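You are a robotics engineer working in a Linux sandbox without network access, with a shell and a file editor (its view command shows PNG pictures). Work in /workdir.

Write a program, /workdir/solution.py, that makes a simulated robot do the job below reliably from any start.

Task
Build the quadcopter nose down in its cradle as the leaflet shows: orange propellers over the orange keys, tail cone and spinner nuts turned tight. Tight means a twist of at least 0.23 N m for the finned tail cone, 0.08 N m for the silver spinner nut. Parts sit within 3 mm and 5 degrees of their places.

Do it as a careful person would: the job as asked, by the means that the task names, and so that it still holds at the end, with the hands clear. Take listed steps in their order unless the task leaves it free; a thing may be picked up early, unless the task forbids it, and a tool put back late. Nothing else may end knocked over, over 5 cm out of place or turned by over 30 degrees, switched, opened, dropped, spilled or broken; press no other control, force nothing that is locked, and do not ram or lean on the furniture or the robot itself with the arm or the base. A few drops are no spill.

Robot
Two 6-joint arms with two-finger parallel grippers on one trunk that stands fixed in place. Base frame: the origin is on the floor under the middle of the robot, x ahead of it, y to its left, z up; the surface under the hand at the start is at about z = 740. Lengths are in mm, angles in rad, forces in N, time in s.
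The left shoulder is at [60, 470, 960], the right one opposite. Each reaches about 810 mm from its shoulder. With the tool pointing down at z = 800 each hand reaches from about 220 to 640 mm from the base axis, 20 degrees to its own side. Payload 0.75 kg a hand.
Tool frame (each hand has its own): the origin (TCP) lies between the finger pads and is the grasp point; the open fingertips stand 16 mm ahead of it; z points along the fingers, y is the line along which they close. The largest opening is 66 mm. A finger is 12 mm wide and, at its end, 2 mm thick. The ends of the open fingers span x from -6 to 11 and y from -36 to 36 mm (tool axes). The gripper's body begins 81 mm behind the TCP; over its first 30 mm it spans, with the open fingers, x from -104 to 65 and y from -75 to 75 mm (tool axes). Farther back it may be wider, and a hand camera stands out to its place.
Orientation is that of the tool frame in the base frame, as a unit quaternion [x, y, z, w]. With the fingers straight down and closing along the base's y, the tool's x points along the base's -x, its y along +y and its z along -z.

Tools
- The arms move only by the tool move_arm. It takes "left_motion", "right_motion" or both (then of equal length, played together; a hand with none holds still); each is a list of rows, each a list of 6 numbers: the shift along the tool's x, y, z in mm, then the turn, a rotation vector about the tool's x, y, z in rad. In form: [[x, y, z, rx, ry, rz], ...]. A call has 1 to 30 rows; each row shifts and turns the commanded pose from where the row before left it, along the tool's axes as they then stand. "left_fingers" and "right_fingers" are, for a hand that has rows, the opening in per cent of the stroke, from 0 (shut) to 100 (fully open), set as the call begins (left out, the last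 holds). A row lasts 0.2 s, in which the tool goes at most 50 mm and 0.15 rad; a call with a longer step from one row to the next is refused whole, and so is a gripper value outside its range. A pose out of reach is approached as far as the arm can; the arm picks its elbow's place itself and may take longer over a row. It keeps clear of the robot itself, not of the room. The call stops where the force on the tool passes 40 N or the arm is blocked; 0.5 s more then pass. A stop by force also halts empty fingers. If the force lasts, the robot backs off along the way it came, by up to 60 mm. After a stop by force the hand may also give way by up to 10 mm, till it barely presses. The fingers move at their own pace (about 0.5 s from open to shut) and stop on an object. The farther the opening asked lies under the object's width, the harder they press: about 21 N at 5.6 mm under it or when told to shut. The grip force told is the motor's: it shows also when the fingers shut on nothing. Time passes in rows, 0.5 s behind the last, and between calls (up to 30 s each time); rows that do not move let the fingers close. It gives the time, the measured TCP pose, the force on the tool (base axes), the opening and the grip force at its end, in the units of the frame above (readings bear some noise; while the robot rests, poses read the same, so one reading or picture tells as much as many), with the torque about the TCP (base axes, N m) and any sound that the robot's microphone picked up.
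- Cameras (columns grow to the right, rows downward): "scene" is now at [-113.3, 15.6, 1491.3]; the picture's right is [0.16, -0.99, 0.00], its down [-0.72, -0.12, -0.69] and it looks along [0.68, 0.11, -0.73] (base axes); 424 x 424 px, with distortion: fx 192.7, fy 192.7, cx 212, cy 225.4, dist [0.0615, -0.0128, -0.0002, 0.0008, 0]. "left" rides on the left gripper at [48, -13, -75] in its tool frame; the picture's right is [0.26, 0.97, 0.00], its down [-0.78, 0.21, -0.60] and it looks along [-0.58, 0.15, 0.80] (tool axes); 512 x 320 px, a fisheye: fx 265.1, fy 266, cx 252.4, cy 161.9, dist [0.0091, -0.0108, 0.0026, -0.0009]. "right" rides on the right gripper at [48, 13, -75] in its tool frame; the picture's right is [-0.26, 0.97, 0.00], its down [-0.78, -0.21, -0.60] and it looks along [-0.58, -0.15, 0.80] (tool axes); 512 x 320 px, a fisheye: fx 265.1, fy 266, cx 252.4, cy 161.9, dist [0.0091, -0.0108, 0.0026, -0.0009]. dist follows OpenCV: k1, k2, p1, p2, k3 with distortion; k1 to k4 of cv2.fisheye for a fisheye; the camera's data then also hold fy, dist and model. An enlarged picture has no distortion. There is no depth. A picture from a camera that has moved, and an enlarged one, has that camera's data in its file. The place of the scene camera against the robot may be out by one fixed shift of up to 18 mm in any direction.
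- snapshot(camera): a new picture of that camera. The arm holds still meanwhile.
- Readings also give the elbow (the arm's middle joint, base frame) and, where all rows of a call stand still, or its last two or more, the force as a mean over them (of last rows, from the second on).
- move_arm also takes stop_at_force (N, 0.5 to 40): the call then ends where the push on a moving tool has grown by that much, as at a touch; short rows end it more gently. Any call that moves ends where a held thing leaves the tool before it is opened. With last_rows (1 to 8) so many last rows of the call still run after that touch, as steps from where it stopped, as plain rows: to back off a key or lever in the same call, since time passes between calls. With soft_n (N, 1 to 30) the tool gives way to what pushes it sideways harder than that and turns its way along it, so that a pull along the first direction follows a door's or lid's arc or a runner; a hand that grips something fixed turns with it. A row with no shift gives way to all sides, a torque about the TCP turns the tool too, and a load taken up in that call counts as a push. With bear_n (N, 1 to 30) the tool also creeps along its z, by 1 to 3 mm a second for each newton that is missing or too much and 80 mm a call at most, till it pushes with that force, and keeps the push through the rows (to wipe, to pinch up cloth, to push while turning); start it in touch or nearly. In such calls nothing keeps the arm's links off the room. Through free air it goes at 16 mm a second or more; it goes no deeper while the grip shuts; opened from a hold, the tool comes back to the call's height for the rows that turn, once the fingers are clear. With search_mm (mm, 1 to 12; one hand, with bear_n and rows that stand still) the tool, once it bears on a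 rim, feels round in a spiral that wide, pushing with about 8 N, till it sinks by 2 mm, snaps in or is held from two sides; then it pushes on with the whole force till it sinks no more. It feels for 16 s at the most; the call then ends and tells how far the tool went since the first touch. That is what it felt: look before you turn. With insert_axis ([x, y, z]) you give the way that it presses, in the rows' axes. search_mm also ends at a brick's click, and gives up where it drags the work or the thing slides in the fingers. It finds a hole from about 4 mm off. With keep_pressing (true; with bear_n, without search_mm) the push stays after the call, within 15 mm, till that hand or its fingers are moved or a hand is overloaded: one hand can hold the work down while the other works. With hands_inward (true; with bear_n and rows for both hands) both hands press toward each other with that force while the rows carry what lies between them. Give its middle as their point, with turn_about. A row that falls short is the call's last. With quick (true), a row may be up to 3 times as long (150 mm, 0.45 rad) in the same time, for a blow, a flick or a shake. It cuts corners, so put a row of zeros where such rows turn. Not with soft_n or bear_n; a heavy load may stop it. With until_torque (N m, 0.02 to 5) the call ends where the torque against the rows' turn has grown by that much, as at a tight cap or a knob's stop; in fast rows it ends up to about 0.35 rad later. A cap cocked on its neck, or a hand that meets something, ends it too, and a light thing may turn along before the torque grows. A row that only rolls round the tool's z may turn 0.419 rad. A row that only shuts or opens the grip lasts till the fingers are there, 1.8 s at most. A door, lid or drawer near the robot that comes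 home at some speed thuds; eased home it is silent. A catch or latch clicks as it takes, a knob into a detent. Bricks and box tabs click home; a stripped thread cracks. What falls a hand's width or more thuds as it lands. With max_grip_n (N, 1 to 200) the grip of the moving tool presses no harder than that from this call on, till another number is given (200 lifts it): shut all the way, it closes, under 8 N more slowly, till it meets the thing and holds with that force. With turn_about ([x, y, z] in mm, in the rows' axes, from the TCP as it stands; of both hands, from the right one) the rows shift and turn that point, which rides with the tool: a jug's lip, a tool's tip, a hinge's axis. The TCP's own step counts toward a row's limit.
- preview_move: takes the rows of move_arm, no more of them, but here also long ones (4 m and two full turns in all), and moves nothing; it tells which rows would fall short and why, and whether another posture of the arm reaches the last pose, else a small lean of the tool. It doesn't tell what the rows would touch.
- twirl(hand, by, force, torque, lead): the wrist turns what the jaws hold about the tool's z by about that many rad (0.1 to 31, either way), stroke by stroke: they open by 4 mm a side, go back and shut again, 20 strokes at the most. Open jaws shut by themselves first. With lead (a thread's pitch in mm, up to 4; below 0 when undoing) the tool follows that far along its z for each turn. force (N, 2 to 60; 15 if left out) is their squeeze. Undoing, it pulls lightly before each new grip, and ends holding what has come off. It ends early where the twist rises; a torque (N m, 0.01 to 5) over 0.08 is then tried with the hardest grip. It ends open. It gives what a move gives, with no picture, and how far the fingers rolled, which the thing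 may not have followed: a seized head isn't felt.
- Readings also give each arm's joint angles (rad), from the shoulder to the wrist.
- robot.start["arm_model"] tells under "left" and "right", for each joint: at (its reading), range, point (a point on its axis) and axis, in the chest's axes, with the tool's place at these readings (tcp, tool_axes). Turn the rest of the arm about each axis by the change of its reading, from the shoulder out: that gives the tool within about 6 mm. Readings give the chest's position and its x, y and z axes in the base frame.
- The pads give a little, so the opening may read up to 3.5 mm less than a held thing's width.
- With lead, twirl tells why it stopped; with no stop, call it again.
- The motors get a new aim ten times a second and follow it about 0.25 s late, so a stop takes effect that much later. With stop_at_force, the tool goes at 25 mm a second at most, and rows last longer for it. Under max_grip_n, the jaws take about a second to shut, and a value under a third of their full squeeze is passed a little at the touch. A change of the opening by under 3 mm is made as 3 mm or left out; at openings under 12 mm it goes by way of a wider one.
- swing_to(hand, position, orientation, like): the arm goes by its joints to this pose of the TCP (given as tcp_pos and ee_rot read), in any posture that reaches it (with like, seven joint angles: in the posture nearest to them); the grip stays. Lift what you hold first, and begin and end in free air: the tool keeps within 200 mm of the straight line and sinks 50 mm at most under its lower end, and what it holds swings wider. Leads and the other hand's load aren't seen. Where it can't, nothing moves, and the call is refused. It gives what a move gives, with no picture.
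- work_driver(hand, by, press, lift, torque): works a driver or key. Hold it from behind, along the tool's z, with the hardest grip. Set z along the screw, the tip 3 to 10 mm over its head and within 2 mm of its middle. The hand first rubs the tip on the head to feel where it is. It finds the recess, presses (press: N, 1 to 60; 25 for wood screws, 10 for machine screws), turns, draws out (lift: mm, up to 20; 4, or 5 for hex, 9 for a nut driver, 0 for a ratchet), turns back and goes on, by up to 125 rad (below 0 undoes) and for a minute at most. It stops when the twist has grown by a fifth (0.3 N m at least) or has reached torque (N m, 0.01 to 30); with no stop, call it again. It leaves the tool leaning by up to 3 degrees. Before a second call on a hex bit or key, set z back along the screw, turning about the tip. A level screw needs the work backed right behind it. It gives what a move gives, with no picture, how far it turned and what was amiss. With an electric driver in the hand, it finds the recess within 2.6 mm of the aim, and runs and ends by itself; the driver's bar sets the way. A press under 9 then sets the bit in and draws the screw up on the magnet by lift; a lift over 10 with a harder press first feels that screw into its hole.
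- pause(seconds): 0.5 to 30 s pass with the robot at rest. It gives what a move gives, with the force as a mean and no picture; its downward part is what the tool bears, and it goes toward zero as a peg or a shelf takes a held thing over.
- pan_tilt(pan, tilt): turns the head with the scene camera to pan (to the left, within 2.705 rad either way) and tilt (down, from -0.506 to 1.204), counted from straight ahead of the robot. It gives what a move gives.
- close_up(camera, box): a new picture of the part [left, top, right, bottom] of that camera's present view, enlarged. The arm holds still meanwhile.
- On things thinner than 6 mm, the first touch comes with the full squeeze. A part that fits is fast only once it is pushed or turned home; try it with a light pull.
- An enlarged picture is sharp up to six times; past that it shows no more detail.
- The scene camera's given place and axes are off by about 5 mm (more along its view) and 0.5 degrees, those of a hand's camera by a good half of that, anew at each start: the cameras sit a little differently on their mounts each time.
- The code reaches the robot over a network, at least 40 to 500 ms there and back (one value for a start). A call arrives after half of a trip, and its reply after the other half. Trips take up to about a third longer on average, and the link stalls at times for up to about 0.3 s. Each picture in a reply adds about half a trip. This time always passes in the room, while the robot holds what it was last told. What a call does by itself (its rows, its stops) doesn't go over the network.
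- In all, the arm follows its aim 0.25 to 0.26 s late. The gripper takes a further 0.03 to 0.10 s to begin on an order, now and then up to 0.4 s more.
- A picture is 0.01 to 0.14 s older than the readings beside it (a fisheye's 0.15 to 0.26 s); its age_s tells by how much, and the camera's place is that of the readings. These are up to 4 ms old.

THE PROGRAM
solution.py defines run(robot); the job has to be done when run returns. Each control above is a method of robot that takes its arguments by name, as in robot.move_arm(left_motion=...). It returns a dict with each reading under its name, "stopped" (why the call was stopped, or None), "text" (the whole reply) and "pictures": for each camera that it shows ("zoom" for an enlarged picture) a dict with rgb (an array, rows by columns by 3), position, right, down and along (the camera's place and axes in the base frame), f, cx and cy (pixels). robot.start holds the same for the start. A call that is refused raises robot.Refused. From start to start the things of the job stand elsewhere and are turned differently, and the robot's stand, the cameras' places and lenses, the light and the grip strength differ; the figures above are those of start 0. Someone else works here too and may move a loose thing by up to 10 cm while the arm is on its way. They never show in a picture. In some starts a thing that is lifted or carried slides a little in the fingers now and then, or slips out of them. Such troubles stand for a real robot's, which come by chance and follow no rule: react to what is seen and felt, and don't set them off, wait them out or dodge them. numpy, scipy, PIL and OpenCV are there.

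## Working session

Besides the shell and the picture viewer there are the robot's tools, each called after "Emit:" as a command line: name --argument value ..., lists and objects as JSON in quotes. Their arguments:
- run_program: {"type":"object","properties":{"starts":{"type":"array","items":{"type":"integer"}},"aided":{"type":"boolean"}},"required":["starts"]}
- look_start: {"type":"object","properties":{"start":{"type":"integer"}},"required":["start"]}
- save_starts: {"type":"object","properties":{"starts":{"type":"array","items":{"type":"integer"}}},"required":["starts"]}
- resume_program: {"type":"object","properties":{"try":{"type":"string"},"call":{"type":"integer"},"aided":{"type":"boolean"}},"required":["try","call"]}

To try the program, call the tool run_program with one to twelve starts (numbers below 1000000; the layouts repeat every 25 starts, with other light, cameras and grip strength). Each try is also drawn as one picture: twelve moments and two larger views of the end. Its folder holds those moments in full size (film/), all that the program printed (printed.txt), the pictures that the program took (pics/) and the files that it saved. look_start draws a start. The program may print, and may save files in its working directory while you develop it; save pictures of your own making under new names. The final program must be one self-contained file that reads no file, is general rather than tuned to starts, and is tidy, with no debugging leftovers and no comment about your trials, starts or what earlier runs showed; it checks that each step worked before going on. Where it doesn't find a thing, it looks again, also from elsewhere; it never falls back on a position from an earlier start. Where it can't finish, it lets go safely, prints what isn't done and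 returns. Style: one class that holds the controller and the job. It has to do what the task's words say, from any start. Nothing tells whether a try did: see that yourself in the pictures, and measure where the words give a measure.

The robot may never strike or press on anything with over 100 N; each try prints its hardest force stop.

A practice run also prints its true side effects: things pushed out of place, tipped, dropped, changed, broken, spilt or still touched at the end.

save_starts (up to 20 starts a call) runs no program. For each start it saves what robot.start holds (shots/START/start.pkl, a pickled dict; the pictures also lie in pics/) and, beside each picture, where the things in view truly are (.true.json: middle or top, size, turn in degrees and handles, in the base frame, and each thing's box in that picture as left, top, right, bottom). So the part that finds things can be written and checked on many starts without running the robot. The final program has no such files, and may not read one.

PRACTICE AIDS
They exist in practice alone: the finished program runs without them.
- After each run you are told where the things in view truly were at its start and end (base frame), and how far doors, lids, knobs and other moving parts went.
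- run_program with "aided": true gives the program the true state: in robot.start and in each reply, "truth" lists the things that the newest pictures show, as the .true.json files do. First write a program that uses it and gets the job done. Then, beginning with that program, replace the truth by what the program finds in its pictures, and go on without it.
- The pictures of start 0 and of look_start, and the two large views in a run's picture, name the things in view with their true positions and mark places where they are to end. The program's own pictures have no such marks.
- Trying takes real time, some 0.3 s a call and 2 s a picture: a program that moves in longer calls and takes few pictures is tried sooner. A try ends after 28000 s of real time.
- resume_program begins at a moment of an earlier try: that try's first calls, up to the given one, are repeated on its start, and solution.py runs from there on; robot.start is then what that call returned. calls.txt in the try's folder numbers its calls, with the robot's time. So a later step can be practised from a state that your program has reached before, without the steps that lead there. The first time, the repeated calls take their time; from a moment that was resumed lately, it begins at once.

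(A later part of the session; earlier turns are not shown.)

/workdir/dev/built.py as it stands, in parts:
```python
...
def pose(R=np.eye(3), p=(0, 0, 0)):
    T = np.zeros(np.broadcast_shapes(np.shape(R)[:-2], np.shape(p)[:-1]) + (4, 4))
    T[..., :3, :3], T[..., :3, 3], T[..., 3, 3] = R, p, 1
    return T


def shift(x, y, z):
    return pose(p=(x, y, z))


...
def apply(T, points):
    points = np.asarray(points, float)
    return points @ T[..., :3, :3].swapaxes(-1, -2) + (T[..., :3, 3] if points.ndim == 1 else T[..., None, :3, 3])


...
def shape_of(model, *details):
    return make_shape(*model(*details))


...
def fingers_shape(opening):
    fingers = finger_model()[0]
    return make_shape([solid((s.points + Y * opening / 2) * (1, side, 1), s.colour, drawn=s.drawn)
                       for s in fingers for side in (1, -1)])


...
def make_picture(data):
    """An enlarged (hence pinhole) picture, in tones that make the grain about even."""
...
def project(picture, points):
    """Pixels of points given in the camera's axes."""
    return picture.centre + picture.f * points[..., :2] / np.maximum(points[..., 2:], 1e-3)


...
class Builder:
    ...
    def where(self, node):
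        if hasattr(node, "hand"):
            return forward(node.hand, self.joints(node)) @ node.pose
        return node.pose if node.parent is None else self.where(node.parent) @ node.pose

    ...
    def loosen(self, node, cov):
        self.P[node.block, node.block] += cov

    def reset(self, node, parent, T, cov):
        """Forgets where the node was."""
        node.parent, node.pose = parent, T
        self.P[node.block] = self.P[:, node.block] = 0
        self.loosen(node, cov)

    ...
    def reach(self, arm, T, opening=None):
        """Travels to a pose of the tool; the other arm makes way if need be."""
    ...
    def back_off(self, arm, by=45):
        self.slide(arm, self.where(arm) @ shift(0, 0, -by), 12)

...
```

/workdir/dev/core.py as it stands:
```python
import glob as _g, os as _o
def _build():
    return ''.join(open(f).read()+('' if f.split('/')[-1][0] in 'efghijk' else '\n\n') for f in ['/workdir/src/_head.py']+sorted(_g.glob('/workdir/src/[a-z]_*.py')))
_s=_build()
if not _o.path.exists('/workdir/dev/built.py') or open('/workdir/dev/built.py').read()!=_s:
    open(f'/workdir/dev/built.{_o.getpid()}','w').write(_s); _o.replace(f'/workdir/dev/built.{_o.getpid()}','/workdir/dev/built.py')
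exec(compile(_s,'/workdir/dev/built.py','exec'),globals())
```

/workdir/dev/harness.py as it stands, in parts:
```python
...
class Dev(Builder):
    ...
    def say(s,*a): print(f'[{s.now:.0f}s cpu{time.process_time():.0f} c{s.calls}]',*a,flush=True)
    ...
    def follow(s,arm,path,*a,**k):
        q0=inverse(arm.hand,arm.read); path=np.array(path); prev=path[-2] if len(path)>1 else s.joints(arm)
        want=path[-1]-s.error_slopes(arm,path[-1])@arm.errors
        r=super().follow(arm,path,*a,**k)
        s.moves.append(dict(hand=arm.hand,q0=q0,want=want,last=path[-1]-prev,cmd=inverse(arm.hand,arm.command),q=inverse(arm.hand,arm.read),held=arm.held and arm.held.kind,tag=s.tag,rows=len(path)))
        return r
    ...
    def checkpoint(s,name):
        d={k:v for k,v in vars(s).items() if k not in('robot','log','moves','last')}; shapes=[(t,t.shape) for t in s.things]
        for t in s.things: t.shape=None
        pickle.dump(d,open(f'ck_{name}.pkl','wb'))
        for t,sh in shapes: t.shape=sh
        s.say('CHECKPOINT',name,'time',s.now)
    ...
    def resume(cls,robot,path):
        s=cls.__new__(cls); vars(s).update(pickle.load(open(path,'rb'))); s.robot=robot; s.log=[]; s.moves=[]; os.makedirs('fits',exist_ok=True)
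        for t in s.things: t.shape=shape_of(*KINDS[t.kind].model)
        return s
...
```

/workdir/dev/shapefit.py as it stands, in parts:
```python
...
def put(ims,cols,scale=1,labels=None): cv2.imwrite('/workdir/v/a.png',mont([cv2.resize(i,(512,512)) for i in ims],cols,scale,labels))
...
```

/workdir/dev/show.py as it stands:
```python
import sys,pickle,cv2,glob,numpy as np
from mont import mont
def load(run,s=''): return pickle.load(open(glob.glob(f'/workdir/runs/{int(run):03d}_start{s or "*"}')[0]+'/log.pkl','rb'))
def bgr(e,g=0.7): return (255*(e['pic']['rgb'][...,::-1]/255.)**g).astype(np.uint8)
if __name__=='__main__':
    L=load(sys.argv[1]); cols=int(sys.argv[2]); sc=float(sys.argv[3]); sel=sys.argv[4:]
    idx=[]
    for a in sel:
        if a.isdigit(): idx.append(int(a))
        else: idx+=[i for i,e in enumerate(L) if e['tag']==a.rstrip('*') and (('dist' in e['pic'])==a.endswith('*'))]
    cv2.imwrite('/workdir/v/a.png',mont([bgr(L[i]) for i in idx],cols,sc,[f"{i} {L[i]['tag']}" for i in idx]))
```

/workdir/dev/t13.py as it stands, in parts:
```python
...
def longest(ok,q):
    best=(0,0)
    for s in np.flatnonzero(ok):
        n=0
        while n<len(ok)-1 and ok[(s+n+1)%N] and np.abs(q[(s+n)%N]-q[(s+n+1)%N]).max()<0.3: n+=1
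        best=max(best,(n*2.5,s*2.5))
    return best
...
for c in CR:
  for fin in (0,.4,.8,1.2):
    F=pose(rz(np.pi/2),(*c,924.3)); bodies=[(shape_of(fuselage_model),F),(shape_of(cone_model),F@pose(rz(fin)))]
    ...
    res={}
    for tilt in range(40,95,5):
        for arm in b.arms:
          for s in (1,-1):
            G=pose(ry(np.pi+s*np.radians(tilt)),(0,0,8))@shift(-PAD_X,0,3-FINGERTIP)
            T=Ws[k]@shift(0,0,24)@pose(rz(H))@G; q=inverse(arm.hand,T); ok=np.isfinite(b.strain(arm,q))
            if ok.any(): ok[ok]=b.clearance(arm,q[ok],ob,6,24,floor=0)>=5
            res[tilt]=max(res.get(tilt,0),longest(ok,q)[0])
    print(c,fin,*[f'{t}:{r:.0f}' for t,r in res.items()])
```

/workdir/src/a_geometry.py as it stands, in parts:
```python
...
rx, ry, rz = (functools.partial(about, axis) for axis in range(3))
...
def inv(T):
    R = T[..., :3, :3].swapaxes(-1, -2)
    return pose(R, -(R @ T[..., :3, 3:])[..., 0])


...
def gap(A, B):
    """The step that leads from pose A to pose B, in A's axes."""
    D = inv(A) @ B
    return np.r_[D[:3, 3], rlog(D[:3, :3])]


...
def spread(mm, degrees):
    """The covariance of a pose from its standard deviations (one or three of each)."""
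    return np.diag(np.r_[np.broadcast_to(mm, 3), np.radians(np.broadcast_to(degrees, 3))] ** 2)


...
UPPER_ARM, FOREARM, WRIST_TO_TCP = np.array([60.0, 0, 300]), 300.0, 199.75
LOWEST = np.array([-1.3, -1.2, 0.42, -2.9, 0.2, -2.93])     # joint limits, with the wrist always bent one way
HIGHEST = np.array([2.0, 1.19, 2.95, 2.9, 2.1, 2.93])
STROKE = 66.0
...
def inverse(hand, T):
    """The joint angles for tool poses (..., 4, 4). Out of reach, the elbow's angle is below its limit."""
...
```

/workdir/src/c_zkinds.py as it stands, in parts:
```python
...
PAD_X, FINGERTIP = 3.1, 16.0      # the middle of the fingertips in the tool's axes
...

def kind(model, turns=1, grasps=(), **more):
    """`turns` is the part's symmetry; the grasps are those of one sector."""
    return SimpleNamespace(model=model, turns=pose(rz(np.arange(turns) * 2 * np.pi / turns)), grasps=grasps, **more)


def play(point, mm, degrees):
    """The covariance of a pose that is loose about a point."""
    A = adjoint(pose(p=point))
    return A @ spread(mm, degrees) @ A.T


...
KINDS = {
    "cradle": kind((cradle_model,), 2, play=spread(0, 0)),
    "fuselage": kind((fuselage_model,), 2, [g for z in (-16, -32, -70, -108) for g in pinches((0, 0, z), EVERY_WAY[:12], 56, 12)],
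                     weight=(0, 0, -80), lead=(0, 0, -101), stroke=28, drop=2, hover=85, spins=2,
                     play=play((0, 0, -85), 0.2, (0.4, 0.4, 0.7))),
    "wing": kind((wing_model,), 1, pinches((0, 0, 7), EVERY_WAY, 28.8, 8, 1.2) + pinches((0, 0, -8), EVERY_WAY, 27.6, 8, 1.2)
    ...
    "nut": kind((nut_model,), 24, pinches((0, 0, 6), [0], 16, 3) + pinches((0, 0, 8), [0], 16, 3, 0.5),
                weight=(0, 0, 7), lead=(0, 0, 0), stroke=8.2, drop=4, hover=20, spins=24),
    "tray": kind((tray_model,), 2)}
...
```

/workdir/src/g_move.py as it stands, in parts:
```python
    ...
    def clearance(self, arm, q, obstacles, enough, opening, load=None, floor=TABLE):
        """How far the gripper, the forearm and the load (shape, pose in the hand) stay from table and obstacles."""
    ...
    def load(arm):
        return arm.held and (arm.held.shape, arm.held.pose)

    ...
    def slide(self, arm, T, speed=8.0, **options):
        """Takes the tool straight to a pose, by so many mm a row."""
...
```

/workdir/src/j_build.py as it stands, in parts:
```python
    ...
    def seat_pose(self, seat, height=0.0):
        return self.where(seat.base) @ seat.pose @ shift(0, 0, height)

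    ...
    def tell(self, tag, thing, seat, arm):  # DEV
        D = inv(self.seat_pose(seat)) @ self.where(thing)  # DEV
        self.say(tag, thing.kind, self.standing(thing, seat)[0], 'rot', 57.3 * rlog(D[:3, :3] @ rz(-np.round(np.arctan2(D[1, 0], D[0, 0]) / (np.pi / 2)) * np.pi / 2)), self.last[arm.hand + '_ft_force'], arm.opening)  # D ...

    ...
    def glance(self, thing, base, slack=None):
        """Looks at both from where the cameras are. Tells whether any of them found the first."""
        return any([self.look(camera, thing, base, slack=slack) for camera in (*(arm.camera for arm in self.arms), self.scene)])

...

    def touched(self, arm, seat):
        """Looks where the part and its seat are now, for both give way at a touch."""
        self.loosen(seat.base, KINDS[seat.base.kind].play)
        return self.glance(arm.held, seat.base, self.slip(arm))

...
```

View /workdir/v/a.png

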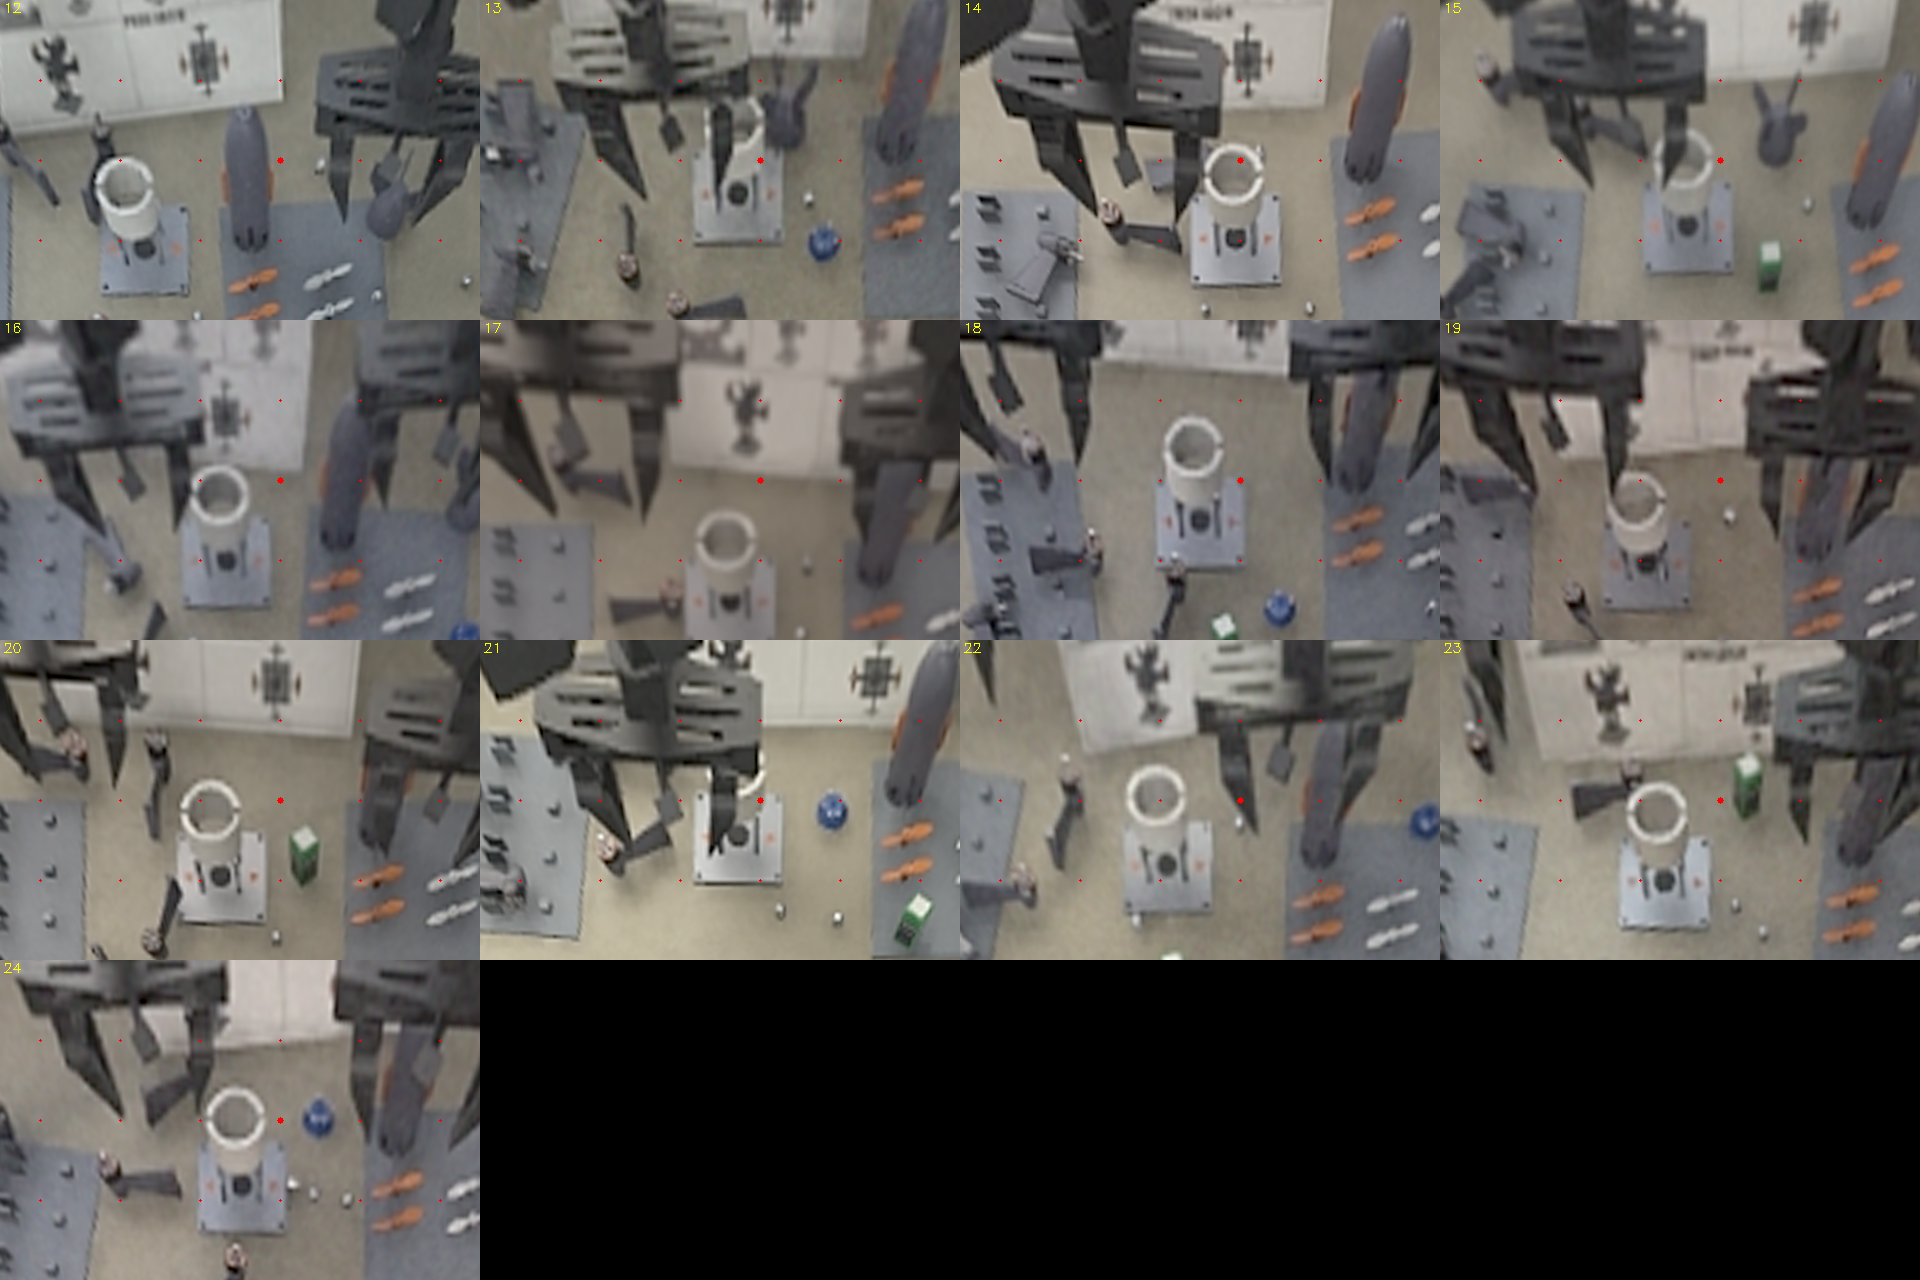

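```bash
cd /workdir/dev; export OPENBLAS_NUM_THREADS=1; sed -i 's/^CR=.*/CR=[(507,-9),(544,31),(544,59),(540,0)]; LOWEST[2]=0.3/; s/ob,6,24,floor=0)>=5/ob,6,22,floor=0)>=2.5/; s/range(40,95,5)/range(39,84,3)/' t13.py; python3 t13.py; python3 - <<'E'
from harness import *
import pickle
L=pickle.load(open('/workdir/runs/025_start0/log.pkl','rb'))
from shapefit import *
ims=[]
for e in L:
    if e['cam']=='scene' and len(ims)<3 and np.random.rand()<.5:
        p=make_picture(e['pic']); im=bgr(e).copy(); q,w,T=e['arms']['left']
        for sh in (shape_of(palm_model,-1),fingers_shape(round(w))):
            for h in sh.hulls:
                px=project(p,apply(inv(e['C'])@T,h.points)); cv2.polylines(im,[cv2.convexHull(px.astype(np.int32))],True,(0,255,0),1)
        ims.append(im)
put(ims,3,1.2)
E
```

```text
(507, -9) 0 39:0 42:12 45:22 48:28 51:10 54:10 57:12 60:15 63:12 66:15 69:15 72:15 75:8 78:5 81:0
(507, -9) 0.4 39:0 42:12 45:22 48:28 51:15 54:15 57:18 60:15 63:12 66:15 69:15 72:15 75:8 78:5 81:0
(507, -9) 0.8 39:0 42:12 45:10 48:12 51:18 54:20 57:22 60:15 63:12 66:15 69:15 72:15 75:8 78:5 81:0
(507, -9) 1.2 39:0 42:8 45:12 48:18 51:20 54:18 57:20 60:15 63:12 66:15 69:15 72:15 75:8 78:5 81:0
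(544, 31) 0 39:0 42:0 45:0 48:12 51:10 54:2 57:2 60:5 63:2 66:5 69:8 72:8 75:2 78:2 81:0
(544, 31) 0.4 39:0 42:0 45:0 48:0 51:8 54:8 57:10 60:5 63:2 66:5 69:8 72:8 75:2 78:2 81:0
(544, 31) 0.8 39:0 42:0 45:2 48:0 51:5 54:10 57:12 60:5 63:2 66:5 69:8 72:8 75:2 78:2 81:0
(544, 31) 1.2 39:0 42:0 45:2 48:10 51:2 54:5 57:8 60:5 63:2 66:5 69:8 72:8 75:2 78:2 81:0
(544, 59) 0 39:0 42:10 45:18 48:22 51:10 54:5 57:10 60:10 63:8 66:10 69:10 72:10 75:2 78:2 81:0
(544, 59) 0.4 39:0 42:2 45:8 48:10 51:15 54:12 57:18 60:10 63:8 66:10 69:10 72:10 75:2 78:2 81:0
(544, 59) 0.8 39:0 42:22 45:10 48:8 51:12 54:15 57:20 60:10 63:8 66:10 69:10 72:10 75:2 78:2 81:0
(544, 59) 1.2 39:0 42:10 45:18 48:20 51:10 54:10 57:15 60:10 63:8 66:10 69:10 72:10 75:2 78:2 81:0
(540, 0) 0 39:0 42:0 45:0 48:0 51:8 54:2 57:0 60:0 63:0 66:0 69:2 72:5 75:2 78:2 81:0
(540, 0) 0.4 39:0 42:0 45:0 48:0 51:0 54:0 57:5 60:0 63:0 66:0 69:2 72:5 75:2 78:2 81:0
(540, 0) 0.8 39:0 42:0 45:0 48:0 51:0 54:2 57:8 60:0 63:0 66:0 69:2 72:5 75:2 78:2 81:0
(540, 0) 1.2 39:0 42:0 45:0 48:0 51:0 54:0 57:5 60:0 63:0 66:0 69:2 72:5 75:2 78:2 81:0
```

```bash
cd /workdir/dev; export OPENBLAS_NUM_THREADS=1; python3 - <<'E'
s=open('t13.py').read()
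s=s.replace("for tilt in range(39,84,3):","for roll,tilt in itertools.product((0,6,-6,12,-12,18,-18),range(42,84,3)):").replace("(0,0,8))@shift(-PAD_X","(0,0,8))@pose(rz(np.radians(roll)))@shift(-PAD_X")
s=s.replace("res[tilt]=max(res.get(tilt,0),longest(ok,q)[0])","res[abs(roll)]=max(res.get(abs(roll),(0,)),(longest(ok,q)[0],tilt,s))").replace("f'{t}:{r:.0f}'","f'{t}:{r}'").replace("for fin in (0,.4,.8,1.2)","for fin in (0,.8)")
open('t14.py','w').write(s)
E
python3 t14.py
```

```text
(507, -9) 0 0:(27.5, 48, -1) 6:(35.0, 54, -1) 12:(35.0, 57, -1) 18:(35.0, 60, -1)
(507, -9) 0.8 0:(22.5, 57, -1) 6:(22.5, 57, -1) 12:(25.0, 45, -1) 18:(40.0, 45, -1)
(544, 31) 0 0:(12.5, 48, -1) 6:(25.0, 54, -1) 12:(25.0, 57, -1) 18:(25.0, 60, -1)
(544, 31) 0.8 0:(12.5, 57, -1) 6:(12.5, 57, -1) 12:(12.5, 60, -1) 18:(20.0, 48, -1)
(544, 59) 0 0:(22.5, 48, -1) 6:(30.0, 54, -1) 12:(30.0, 57, -1) 18:(30.0, 60, -1)
(544, 59) 0.8 0:(22.5, 42, -1) 6:(30.0, 42, -1) 12:(30.0, 42, -1) 18:(35.0, 45, -1)
(540, 0) 0 0:(7.5, 51, -1) 6:(17.5, 54, -1) 12:(20.0, 57, -1) 18:(20.0, 60, -1)
(540, 0) 0.8 0:(7.5, 57, -1) 6:(7.5, 57, -1) 12:(7.5, 81, -1) 18:(10.0, 63, -1)
```

```bash
cd /workdir; python3 - <<'E'
f='src/a_geometry.py'; s=open(f).read()
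s=s.replace("LOWEST = np.array([-1.3, -1.2, 0.42,","LOWEST = np.array([-1.3, -1.2, 0.32,"); open(f,'w').write(s)
f='src/c_zkinds.py'; s=open(f).read()
s=s.replace('''def kind(model,''','''def twists(height, depth):
    """Grasps for turning a part about its axis, from above or aslant, with the share of their arcs that counts."""
    return [(pose(ry(np.pi + tilt) @ rz(roll), (0, 0, height)) @ shift(-PAD_X, 0, depth - FINGERTIP),
             (1 - 0.3 * abs(tilt)) * (0.7 if roll else 1))
            for tilt in np.radians([0, 10, 20, 30, 36, *range(42, 73, 3)]) for tilt in {tilt, -tilt}
            for roll in ((0, 0.09, -0.09) if abs(tilt) > 0.7 else (0,))]


def kind(model,''')
s=s.replace("stroke=8.2, drop=4, hover=20, spins=24)","stroke=8.2, drop=4, hover=20, spins=24, width=16, twists=twists(7.5, 3))")
s=s.replace("play=play((0, 0, -85), 0.2, (0.4, 0.4, 0.7))","play=play((0, 0, -85), (0.2, 0.2, 0.4), 0.7)")
open(f,'w').write(s)
f='src/j_build.py'; s=open(f).read()
s=s.replace('''    def touched(self, arm, seat):
        """Looks where the part and its seat are now, for both give way at a touch."""
        self.loosen(seat.base, KINDS[seat.base.kind].play)
''','''    def shaken(self, thing):
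        """A part of the craft, and those that bear it, may have moved within their play."""
        while thing is not None:
            self.loosen(thing, getattr(KINDS[thing.kind], "play", 0))
            thing = thing.parent

    def touched(self, arm, seat):
        """Looks where the part and its seat are now, for both give way at a touch."""
        self.shaken(seat.base)
''')
open(f,'w').write(s)
open('src/k_screw.py','w').write('''
    # ---- turning

    def best_arc(self, thing, T, but):
        """The hand, the grasp and the range of headings that turn the part at T farthest in one stroke."""
        part, best = KINDS[thing.kind], SimpleNamespace(worth=0)
        headings = np.radians(np.arange(0, 720, 2.5))
        for arm in self.arms:
            obstacles = self.obstacles(arm, [thing, *but], other_arm=False)
            for grasp, share in part.twists:
                q = inverse(arm.hand, T @ pose(rz(headings[:144])) @ grasp)
                strain, spare = self.strain(arm, q), np.full(144, -1.0)
                reached = np.isfinite(strain)
                if reached.sum() * np.radians(2.5) * share <= best.worth:
                    continue
                spare[reached] = self.clearance(arm, q[reached], obstacles, 9, min(part.width + 7, STROKE))
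                smooth = np.abs(q - np.roll(q, 1, 0)).max(1) < 0.2
                for needed, safety in ((8, 1), (5, 0.6), (2.5, 0.35), (0.5, 0.12)):
                    clear = np.tile((spare >= needed) & smooth, 2)
                    runs = np.flatnonzero(np.diff(clear, prepend=False, append=False)).reshape(-1, 2)
                    for first, last in headings[runs - (0, 1)]:
                        if (last - first) * share * safety > best.worth:
                            best = SimpleNamespace(worth=(last - first) * share * safety, arm=arm, grasp=grasp,
                                                   start=last, end=first, spare=needed)
        return best
''')
E
cat > /workdir/solution.py <<'E'
import sys; sys.path.insert(0,'/workdir/dev')
from harness import *
@guarded
def run(robot,box):
    b=Dev.resume(robot,'/workdir/runs/025_start0/ck_nut_started.pkl'); box.append(b); L,R=b.arms; b.verbose=0; b.keep=0
    n=[t for t in b.things if t.kind=='nut' and t.parent is not None][0]; part=KINDS['nut']; seat=b.seat; wing=seat.base
    def truth():
        r=robot.close_up(camera='right',box=[100,0,420,320]); b.calls+=1
        return [(t['centre'],t['yaw']) for t in r['truth'] if t['centre'][2]>935]
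    b.back_off(L); b.shaken(wing); b.glance(wing,n); h=5.7
    arc=b.best_arc(n,b.seat_pose(seat,2),[t for t in b.things if 'prop' in t.kind]); G=arc.grasp; arm=arc.arm
    print(arm.hand,G[:3,2],np.degrees([arc.start,arc.end]),arc.spare)
    at=lambda a,h:b.seat_pose(seat,h)@pose(rz(a))@G
    def sweep(a0,a1,h,wait=0,pace=.13,**k):
        A=np.linspace(a0,a1,2+int(abs(a1-a0)/pace)); A=np.r_[[a0]*wait,A[1:]]
        return b.follow(L,inverse('left',at(A,h)@inv(L.pose)),**k)
    b.reach(L,at(arc.start,h)@shift(0,0,-35),24); b.slide(L,at(arc.start,h))
    err=lambda a,h:(gap(at(a,h),b.where(L))*[1,1,1,57,57,57])[:3]
    for k in range(2):
        sweep(arc.start,arc.end,h); e=err(arc.end,h); sweep(arc.end,arc.start,h); print('dry',e,err(arc.start,h))
    k=0
    while h>0.8:
        r=sweep(arc.start,arc.end,h-1.5,3,opening=0,free=False); e=err(arc.end,h); o=L.opening
        h-=.8*(arc.start-arc.end)/6.283
        sweep(arc.end,arc.start,h,2,opening=24); k+=1
        if k%4==0 or h<=.8:
            b.reset(n,wing,seat.pose@shift(0,0,h),spread((.3,.3,1),(2,2,.1))); b.shaken(wing); b.glance(wing,n); b.glance(n,wing); print(round(h,2)); b.tell('seen',n,seat,L)
        b.say(e,o,err(arc.start,h),truth())
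    b.arc=arc; b.h=h; b.checkpoint('nut_low')
E
```

```text
(no output)
```

Emit:
resume_program --try "025_start0" --call 541 --aided true

```text
start 0: the program ran to its end; ended at 600 s after 8 calls; force stops 0; side effects: none; picture: runs/027_start0/film.png
truly, at the start (base frame, mm): keyed fuselage middle [483.0, -61.0, 832.0], turned -90.0 degrees; green slim pack middle [548.0, 71.0, 770.0], turned 57.0 degrees; round controller middle [372.0, 56.0, 753.0], turned -172.0 degrees; motor wing middle [306.0, 296.0, 775.0], turned -82.0 degrees; orange propeller middle [353.0, -62.0, 761.0], turned -70.0 degrees; motor wing middle [594.0, 470.0, 777.0], turned 45.0 degrees; white propeller middle [354.0, -169.0, 761.0], turned -70.0 degrees; motor wing middle [513.0, 271.0, 775.0], turned -178.0 degrees; orange propeller middle [403.0, -62.0, 761.0], turned -70.0 degrees; motor wing middle [542.0, 173.0, 775.0], turned 101.0 degrees; white propeller middle [404.0, -169.0, 761.0], turned -70.0 degrees; finned tail cone middle [676.0, -133.0, 775.0], turned -110.0 degrees; silver spinner nut middle [599.0, -335.0, 749.0], turned -121.0 degrees; silver spinner nut middle [319.0, 125.0, 749.0], turned -112.0 degrees; silver spinner nut middle [400.0, -314.0, 749.0], turned 31.0 degrees; silver spinner nut middle [413.0, -254.0, 755.0], turned -63.0 degrees
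truly, at the end (base frame, mm): keyed fuselage middle [440.0, 150.0, 838.0], turned 89.0 degrees; green slim pack middle [548.0, 70.0, 770.0], turned 56.0 degrees; round controller middle [372.0, 56.0, 753.0], turned -172.0 degrees; motor wing middle [369.0, 150.0, 913.0], turned 179.0 degrees; orange propeller middle [353.0, -62.0, 761.0], turned -70.0 degrees; motor wing middle [437.0, 79.0, 914.0], turned -91.0 degrees; white propeller middle [354.0, -169.0, 761.0], turned -70.0 degrees; motor wing middle [440.0, 218.0, 915.0], turned 89.0 degrees; orange propeller middle [437.0, 43.0, 943.0], turned -135.0 degrees; motor wing middle [596.0, 120.0, 752.0], turned -167.0 degrees; white propeller middle [404.0, -168.0, 761.0], turned -70.0 degrees; finned tail cone middle [676.0, -133.0, 775.0], turned -110.0 degrees; silver spinner nut middle [599.0, -335.0, 749.0], turned -121.0 degrees; silver spinner nut middle [436.0, 42.0, 960.0], turned 28.0 degrees; silver spinner nut middle [400.0, -314.0, 749.0], turned 31.0 degrees; silver spinner nut middle [413.0, -254.0, 755.0], turned -63.0 degrees
left [ 0.17  0.   -0.98] [335. 170.] 8
Traceback (most recent call last):
  File "/workdir/dev/harness.py", line 65, in run
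    try: f(robot,box)
         ~^^^^^^^^^^^
  File "solution.py", line 17, in run
    b.reach(L,at(arc.start,h)@shift(0,0,-35),24); b.slide(L,at(arc.start,h))
    ~~~~~~~^^^^^^^^^^^^^^^^^^^^^^^^^^^^^^^^^^^^^
  File "/workdir/dev/built.py", line 1375, in reach
    raise Setback(f"the {arm.hand} arm finds no way")
RuntimeError: the left arm finds no way
```

```bash
cd /workdir; cut -c1-190 runs/026_start0/printed.txt | head -20; tail -3 runs/026_start0/calls.txt; sed -n 538,544p runs/025_start0/calls.txt
```

```text
538 588.8 s close_up
539 589.0 s close_up
540 592.2 s move_arm
541 592.3 s close_up
542 595.8 s move_arm
543 595.9 s close_up
544 597.0 s move_armcut: runs/026_start0/printed.txt: No such file or directory
tail: cannot open 'runs/026_start0/calls.txt' for reading: No such file or directory
```

```bash
cd /workdir; cat > src/k_screw.py <<'E'

    # ---- turning

    def best_arc(self, thing, T, but):
        """The hand, the grasp and the range of headings that turn the part at T farthest in one stroke, and a
        heading in that range at which the hand can come and go."""
        part, best = KINDS[thing.kind], SimpleNamespace(worth=0)
        headings, opening = np.radians(np.arange(0, 720, 2.5)), min(part.width + 7, STROKE)
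        for arm in self.arms:
            obstacles = self.obstacles(arm, [thing, *but], other_arm=False)
            for grasp, share in part.twists:
                q, backed = inverse(arm.hand, T @ pose(rz(headings[:144])) @ grasp @ pose(p=[[0 * Z], [-28 * Z]]))
                reached, spare = np.isfinite(self.strain(arm, q)), np.full((2, 144), -1.0)
                if reached.sum() * np.radians(2.5) * share <= best.worth:
                    continue
                spare[0, reached] = self.clearance(arm, q[reached], obstacles, 9, opening)
                reached &= np.isfinite(self.strain(arm, backed)) & (spare[0] > 0)
                spare[1, reached] = self.clearance(arm, backed[reached], obstacles, 14, opening)
                gates = np.tile(np.where(spare[1] > 1, spare[1] - 3 * self.strain(arm, backed).clip(0, 3), -np.inf), 2)
                smooth = np.abs(q - np.roll(q, 1, 0)).max(1) < 0.2
                for needed, safety in ((8, 1), (5, 0.6), (2.5, 0.35), (0.5, 0.12)):
                    clear = np.tile((spare[0] >= needed) & smooth, 2)
                    for first, after in np.flatnonzero(np.diff(clear, prepend=False, append=False)).reshape(-1, 2):
                        worth = (headings[after - 1] - headings[first]) * share * safety
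                        if worth > best.worth and np.isfinite(gates[first:after]).any():
                            best = SimpleNamespace(worth=worth, arm=arm, grasp=grasp, start=headings[after - 1],
                                                   end=headings[first], gate=headings[first + gates[first:after].argmax()])
        return best
E
python3 - <<'E'
s=open('/workdir/solution.py').read()
s=s.replace(",arc.spare)",",np.degrees(arc.gate))").replace("b.reach(L,at(arc.start,h)@shift(0,0,-35),24); b.slide(L,at(arc.start,h))","b.reach(L,at(arc.gate,h)@shift(0,0,-28),24); b.slide(L,at(arc.gate,h)); sweep(arc.gate,arc.start,h)")
open('/workdir/solution.py','w').write(s)
E
```

```text
(no output)
```

Emit:
resume_program --try "025_start0" --call 541 --aided true

```text
start 0: the program ran to its end; ended at 802 s after 87 calls; force stops 0; side effects: none; picture: runs/028_start0/film.png
truly, at the start (base frame, mm): keyed fuselage middle [483.0, -61.0, 832.0], turned -90.0 degrees; green slim pack middle [548.0, 71.0, 770.0], turned 57.0 degrees; round controller middle [372.0, 56.0, 753.0], turned -172.0 degrees; motor wing middle [306.0, 296.0, 775.0], turned -82.0 degrees; orange propeller middle [353.0, -62.0, 761.0], turned -70.0 degrees; motor wing middle [594.0, 470.0, 777.0], turned 45.0 degrees; white propeller middle [354.0, -169.0, 761.0], turned -70.0 degrees; motor wing middle [513.0, 271.0, 775.0], turned -178.0 degrees; orange propeller middle [403.0, -62.0, 761.0], turned -70.0 degrees; motor wing middle [542.0, 173.0, 775.0], turned 101.0 degrees; white propeller middle [404.0, -169.0, 761.0], turned -70.0 degrees; finned tail cone middle [676.0, -133.0, 775.0], turned -110.0 degrees; silver spinner nut middle [599.0, -335.0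, 749.0], turned -121.0 degrees; silver spinner nut middle [319.0, 125.0, 749.0], turned -112.0 degrees; silver spinner nut middle [400.0, -314.0, 749.0], turned 31.0 degrees; silver spinner nut middle [413.0, -254.0, 755.0], turned -63.0 degrees
truly, at the end (base frame, mm): keyed fuselage middle [440.0, 150.0, 838.0], turned 89.0 degrees; green slim pack middle [548.0, 70.0, 770.0], turned 56.0 degrees; round controller middle [372.0, 56.0, 753.0], turned -172.0 degrees; motor wing middle [370.0, 150.0, 914.0], turned 179.0 degrees; orange propeller middle [353.0, -62.0, 761.0], turned -70.0 degrees; motor wing middle [438.0, 79.0, 913.0], turned -91.0 degrees; white propeller middle [354.0, -169.0, 761.0], turned -70.0 degrees; motor wing middle [440.0, 218.0, 916.0], turned 89.0 degrees; orange propeller middle [437.0, 42.0, 943.0], turned -107.0 degrees; motor wing middle [596.0, 120.0, 752.0], turned -167.0 degrees; white propeller middle [404.0, -168.0, 761.0], turned -70.0 degrees; finned tail cone middle [676.0, -133.0, 775.0], turned -110.0 degrees; silver spinner nut middle [599.0, -335.0, 749.0], turned -121.0 degrees; silver spinner nut middle [437.0, 42.0, 955.0], turned 90.0 degrees; silver spinner nut middle [400.0, -314.0, 749.0], turned 31.0 degrees; silver spinner nut middle [413.0, -254.0, 755.0], turned -63.0 degrees
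, 44.0, 944.0], -133.0), ([437.0, 43.0, 960.0], 21.0)]
4.14
[685s cpu3 c579] seen nut [0.12 0.25 4.32] rot [ 0.1  -0.82 -0.  ] [-2.2, 0.5, 0.0] 23.8
[685s cpu3 c580] [-3.07  0.86 -2.25] 11.9 [-2.99  3.97 -4.92] [([436.0, 43.0, 943.0], -134.0), ([436.0, 42.0, 959.0], -155.0)]
[700s cpu3 c584] [-2.96 -2.21 -6.06] 12.2 [-0.16  4.85 -1.51] [([437.0, 42.0, 943.0], -135.0), ([436.0, 42.0, 958.0], 24.0)]
[713s cpu3 c588] [-0.23 -2.32 -2.13] 13.9 [ 0.16  4.31 -1.2 ] [([436.0, 42.0, 943.0], -137.0), ([436.0, 42.0, 958.0], -156.0)]
[726s cpu3 c592] [-0.61 -2.25 -2.69] 13.9 [1.83 4.59 7.48] [([436.0, 43.0, 943.0], -135.0), ([436.0, 42.0, 958.0], 24.0)]
2.59
[739s cpu4 c601] seen nut [ 0.33 -0.51  2.48] rot [ 0.82 -0.21 -0.  ] [1.4, -1.8, -0.3] 24.1
[739s cpu4 c602] [ 0.36 -3.69  2.12] 14.3 [ 4.74  1.59 13.68] [([438.0, 43.0, 943.0], -134.0), ([437.0, 43.0, 958.0], -153.0)]
[754s cpu4 c606] [ 2.7  -3.16  2.74] 13.9 [1.08 4.19 1.41] [([437.0, 43.0, 944.0], 66.0), ([437.0, 43.0, 958.0], 29.0)]
[767s cpu4 c610] [ 0.25 -2.64  1.69] 14.6 [0.77 3.57 5.1 ] [([437.0, 43.0, 943.0], 65.0), ([437.0, 43.0, 957.0], -147.0)]
[780s cpu4 c614] [ 0.66 -1.31  6.01] 15.0 [1.16 1.38 2.9 ] [([437.0, 43.0, 944.0], 67.0), ([437.0, 43.0, 957.0], 40.0)]
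1.03
[792s cpu5 c625] seen nut [ 0.6  -0.24  0.54] rot [ 0.64 -0.3   0.  ] [-1.5, 1.8, -0.2] 24.1
[792s cpu5 c626] [ 2.03 -1.86  1.04] 15.0 [-0.76  2.21 -1.07] [([437.0, 43.0, 944.0], -107.0), ([437.0, 43.0, 956.0], -134.0)]
[801s cpu5 c627]    TEXT stopped in row 25 (left hand): the held thing left the tool; the commanded pose is now the measured one
Traceback (most recent call last):
  File "/workdir/dev/harness.py", line 65, in run
    try: f(robot,box)
         ~^^^^^^^^^^^
  File "solution.py", line 23, in run
    r=sweep(arc.start,arc.end,h-1.5,3,opening=0,free=False); e=err(arc.end,h); o=L.opening
  File "solution.py", line 16, in sweep
    return b.follow(L,inverse('left',at(A,h)@inv(L.pose)),**k)
           ~~~~~~~~^^^^^^^^^^^^^^^^^^^^^^^^^^^^^^^^^^^^^^^^^^^
  File "/workdir/dev/harness.py", line 30, in follow
    r=super().follow(arm,path,*a,**k)
  File "/workdir/dev/built.py", line 1135, in follow
    reply = self.send(arm, forward(arm.hand, aims), opening, **options)
  File "/workdir/dev/built.py", line 1123, in send
    raise Setback(f"the {arm.hand} arm was stopped: {reply['stopped']}")
RuntimeError: the left arm was stopped: stopped in row 25 (left hand): the held thing left the tool; the commanded pose is now the measured one
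```

```bash
cd /workdir; cut -c1-190 runs/028_start0/printed.txt | head -12; cd dev; python3 - <<'E'
import pickle,numpy as np
np.set_printoptions(precision=1,suppress=True,linewidth=200)
M=pickle.load(open('/workdir/runs/028_start0/moves.pkl','rb'))
for m in M[:16]: print(m['hand'],m['rows'],'want',m['want'].round(2)*10,'miss',1e3*(m['q']-m['want']),'cmd-q',1e3*(m['cmd']-m['q']),'last',1e3*m['last'])
E
sed -n '542,560p' ../runs/028_start0/calls.txt
```

```text
left [ 0.17  0.   -0.98] [340. 165.] 252.50000000000003
dry [-2.75  0.23 -0.07] [2.35 0.   2.24]
dry [-0.88  1.64 -1.22] [-0.77  1.22 -2.37]
[647s cpu2 c561] [-2.91 -0.83 -5.12] 0.0 [ 1.21 -0.32 -0.3 ] [([442.0, 43.0, 943.0], -134.0), ([442.0, 43.0, 960.0], -1.0)]
[659s cpu2 c564] [ 4.18 -0.21  2.85] 15.0 [-0.04 -0.52  0.59] [([438.0, 43.0, 943.0], -133.0), ([437.0, 43.0, 960.0], -177.0)]
[672s cpu2 c568] [ 0.4  -0.67  2.39] 14.3 [-0.21  2.27 -5.12] [([437.0, 44.0, 944.0], -133.0), ([437.0, 43.0, 960.0], 21.0)]
4.14
[685s cpu3 c579] seen nut [0.12 0.25 4.32] rot [ 0.1  -0.82 -0.  ] [-2.2, 0.5, 0.0] 23.8
[685s cpu3 c580] [-3.07  0.86 -2.25] 11.9 [-2.99  3.97 -4.92] [([436.0, 43.0, 943.0], -134.0), ([436.0, 42.0, 959.0], -155.0)]
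[700s cpu3 c584] [-2.96 -2.21 -6.06] 12.2 [-0.16  4.85 -1.51] [([437.0, 42.0, 943.0], -135.0), ([436.0, 42.0, 958.0], 24.0)]
[713s cpu3 c588] [-0.23 -2.32 -2.13] 13.9 [ 0.16  4.31 -1.2 ] [([436.0, 42.0, 943.0], -137.0), ([436.0, 42.0, 958.0], -156.0)]
[726s cpu3 c592] [-0.61 -2.25 -2.69] 13.9 [1.83 4.59 7.48] [([436.0, 43.0, 943.0], -135.0), ([436.0, 42.0, 958.0], 24.0)]
left 4 want [ 8.1  4.5 11.3  1.  12.5 29.1] miss [  0.7   5.1 -15.4   1.3  11.5   3.6] cmd-q [ -4.4 -39.1  -3.2   1.6 -12.1   3.9] last [ -1.8 -16.2  -9.   -0.2  25.3   0.3]
right 17 want [ 2.6 -6.1 19.4 -1.2 16.5  2.1] miss [ 0.9  2.3 -4.5 -1.6 -2.9  0.2] cmd-q [ -9.7 -13.3   2.3  -2.9   3.7   1.3] last [ -7.4 -19.8  15.  -11.6   7.6  21.3]
left 28 want [ 8.4  6.5  7.9  0.2 15.3  0.2] miss [ 4.6 -5.2  7.5  0.7 -0.8  3.9] cmd-q [  1.3  -5.9 -20.8  -2.6  -4.2  -6.7] last [  0.3   1.9  -3.1  -0.9   2.6 -27.6]
left 4 want [ 8.4  6.7  8.5  0.2 14.5  0.2] miss [ 4.  -2.7  3.4  1.2 -3.5 -0.3] cmd-q [-8.5 -6.8 -2.9  0.8 -4.4 -4. ] last [ -1.2   6.5  11.8  -0.2 -18.7  -0.9]
left 12 want [ 8.9  9.7  2.8 -1.7 19.  15.5] miss [  4.3 -12.    8.9  -0.7 -10.4   6.4] cmd-q [  0.8   1.7 -23.9  -3.    7.7   2.9] last [   0.3   84.7 -166.3   -5.8  102.3  109.8]
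left 24 want [  7.7   9.7   2.9   2.   18.9 -15.2] miss [  3.    5.2 -11.5   5.6   4.7   4.3] cmd-q [ -7.1 -11.2  -6.6   5.3  -3.7  -9.1] last [  -0.4   79.5 -155.7    5.5   97.1 -111.3]
left 24 want [ 8.9  9.7  2.8 -1.7 19.  15.5] miss [  3.7 -31.4  71.5   1.  -40.8   7.7] cmd-q [ -0.3 -29.8  -9.5  -1.6   2.   -2.6] last [   0.3   84.7 -166.3   -5.8  102.3  109.8]
left 24 want [  7.7   9.7   2.9   2.   18.9 -15.2] miss [ -1.2  -5.4   7.    6.6 -12.3  -2. ] cmd-q [ -3.5  -2.4 -21.1   2.4  11.6  -4.3] last [  -0.4   79.5 -155.7    5.5   97.1 -111.3]
left 24 want [ 8.9  9.7  2.8 -1.7 19.  15.5] miss [  0.5  20.3 -48.9  -5.1  32.1  -7. ] cmd-q [ -0.  -55.1  65.   -1.4 -45.1   7.6] last [   0.3   84.7 -166.3   -5.8  102.3  109.8]
left 27 want [  7.7   9.5   3.2   2.   18.7 -15.2] miss [  1.1 -47.   68.9   5.2 -38.6  -7.8] cmd-q [ -5.6  41.1 -85.5   1.5  42.3   2.2] last [  -0.4   71.  -138.7    4.9   88.7 -113. ]
left 26 want [ 8.9  9.7  2.9 -1.7 18.9 15.5] miss [ 3.9 -7.3 14.9 -4.6 -9.7  7.3] cmd-q [  0.2   1.4 -31.4  -0.1  13.3  -0.4] last [   0.3   81.4 -159.6   -5.6   98.9  110.4]
left 27 want [  7.7   9.5   3.3   2.   18.7 -15.2] miss [ -7.6  11.8 -16.    4.3  11.3   8.6] cmd-q [  2.5 -15.4  -5.9   2.9  -4.9 -14.9] last [  -0.4   69.3 -135.3    4.7   87.  -113.4]
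left 26 want [ 8.9  9.7  2.9 -1.7 18.9 15.5] miss [-0.6  5.4 -9.   0.8  2.5  0. ] cmd-q [  3.9  -9.  -12.8  -3.8   4.    4.3] last [   0.3   78.5 -153.9   -5.4   96.1  111. ]
left 27 want [  7.7   9.5   3.3   2.   18.7 -15.2] miss [ -1.2  12.3 -20.6   4.4  15.5   2.3] cmd-q [ -3.8 -17.7   1.9   2.7 -10.   -8.6] last [  -0.4   67.8 -132.2    4.6   85.4 -113.7]
left 26 want [ 8.9  9.6  3.  -1.7 18.8 15.5] miss [  3.   -2.2 -12.8  -6.2  18.6   1.7] cmd-q [  0.2 -40.   43.1   0.4 -33.7   0.5] last [   0.3   76.1 -148.9   -5.2   93.7  111.5]
left 27 want [  7.7   9.5   3.4   2.   18.6 -15.2] miss [  1.  -22.7  31.4   9.9 -24.1  -6.1] cmd-q [ -5.9  17.3 -50.2  -2.8  29.6  -0.2] last [  -0.4   66.4 -129.3    4.5   84.  -113.9]
542 593.8 s move_arm
543 594.0 s close_up
544 594.3 s close_up
545 594.6 s close_up
546 594.9 s close_up
547 595.2 s close_up
548 595.5 s close_up
549 600.2 s move_arm
550 606.5 s move_arm
551 607.9 s move_arm
552 610.9 s move_arm
553 616.4 s move_arm
554 622.1 s move_arm
555 622.9 s swing_to
556 628.3 s move_arm
557 633.9 s move_arm
558 634.7 s swing_to
559 640.8 s move_arm
560 646.8 s move_arm
```

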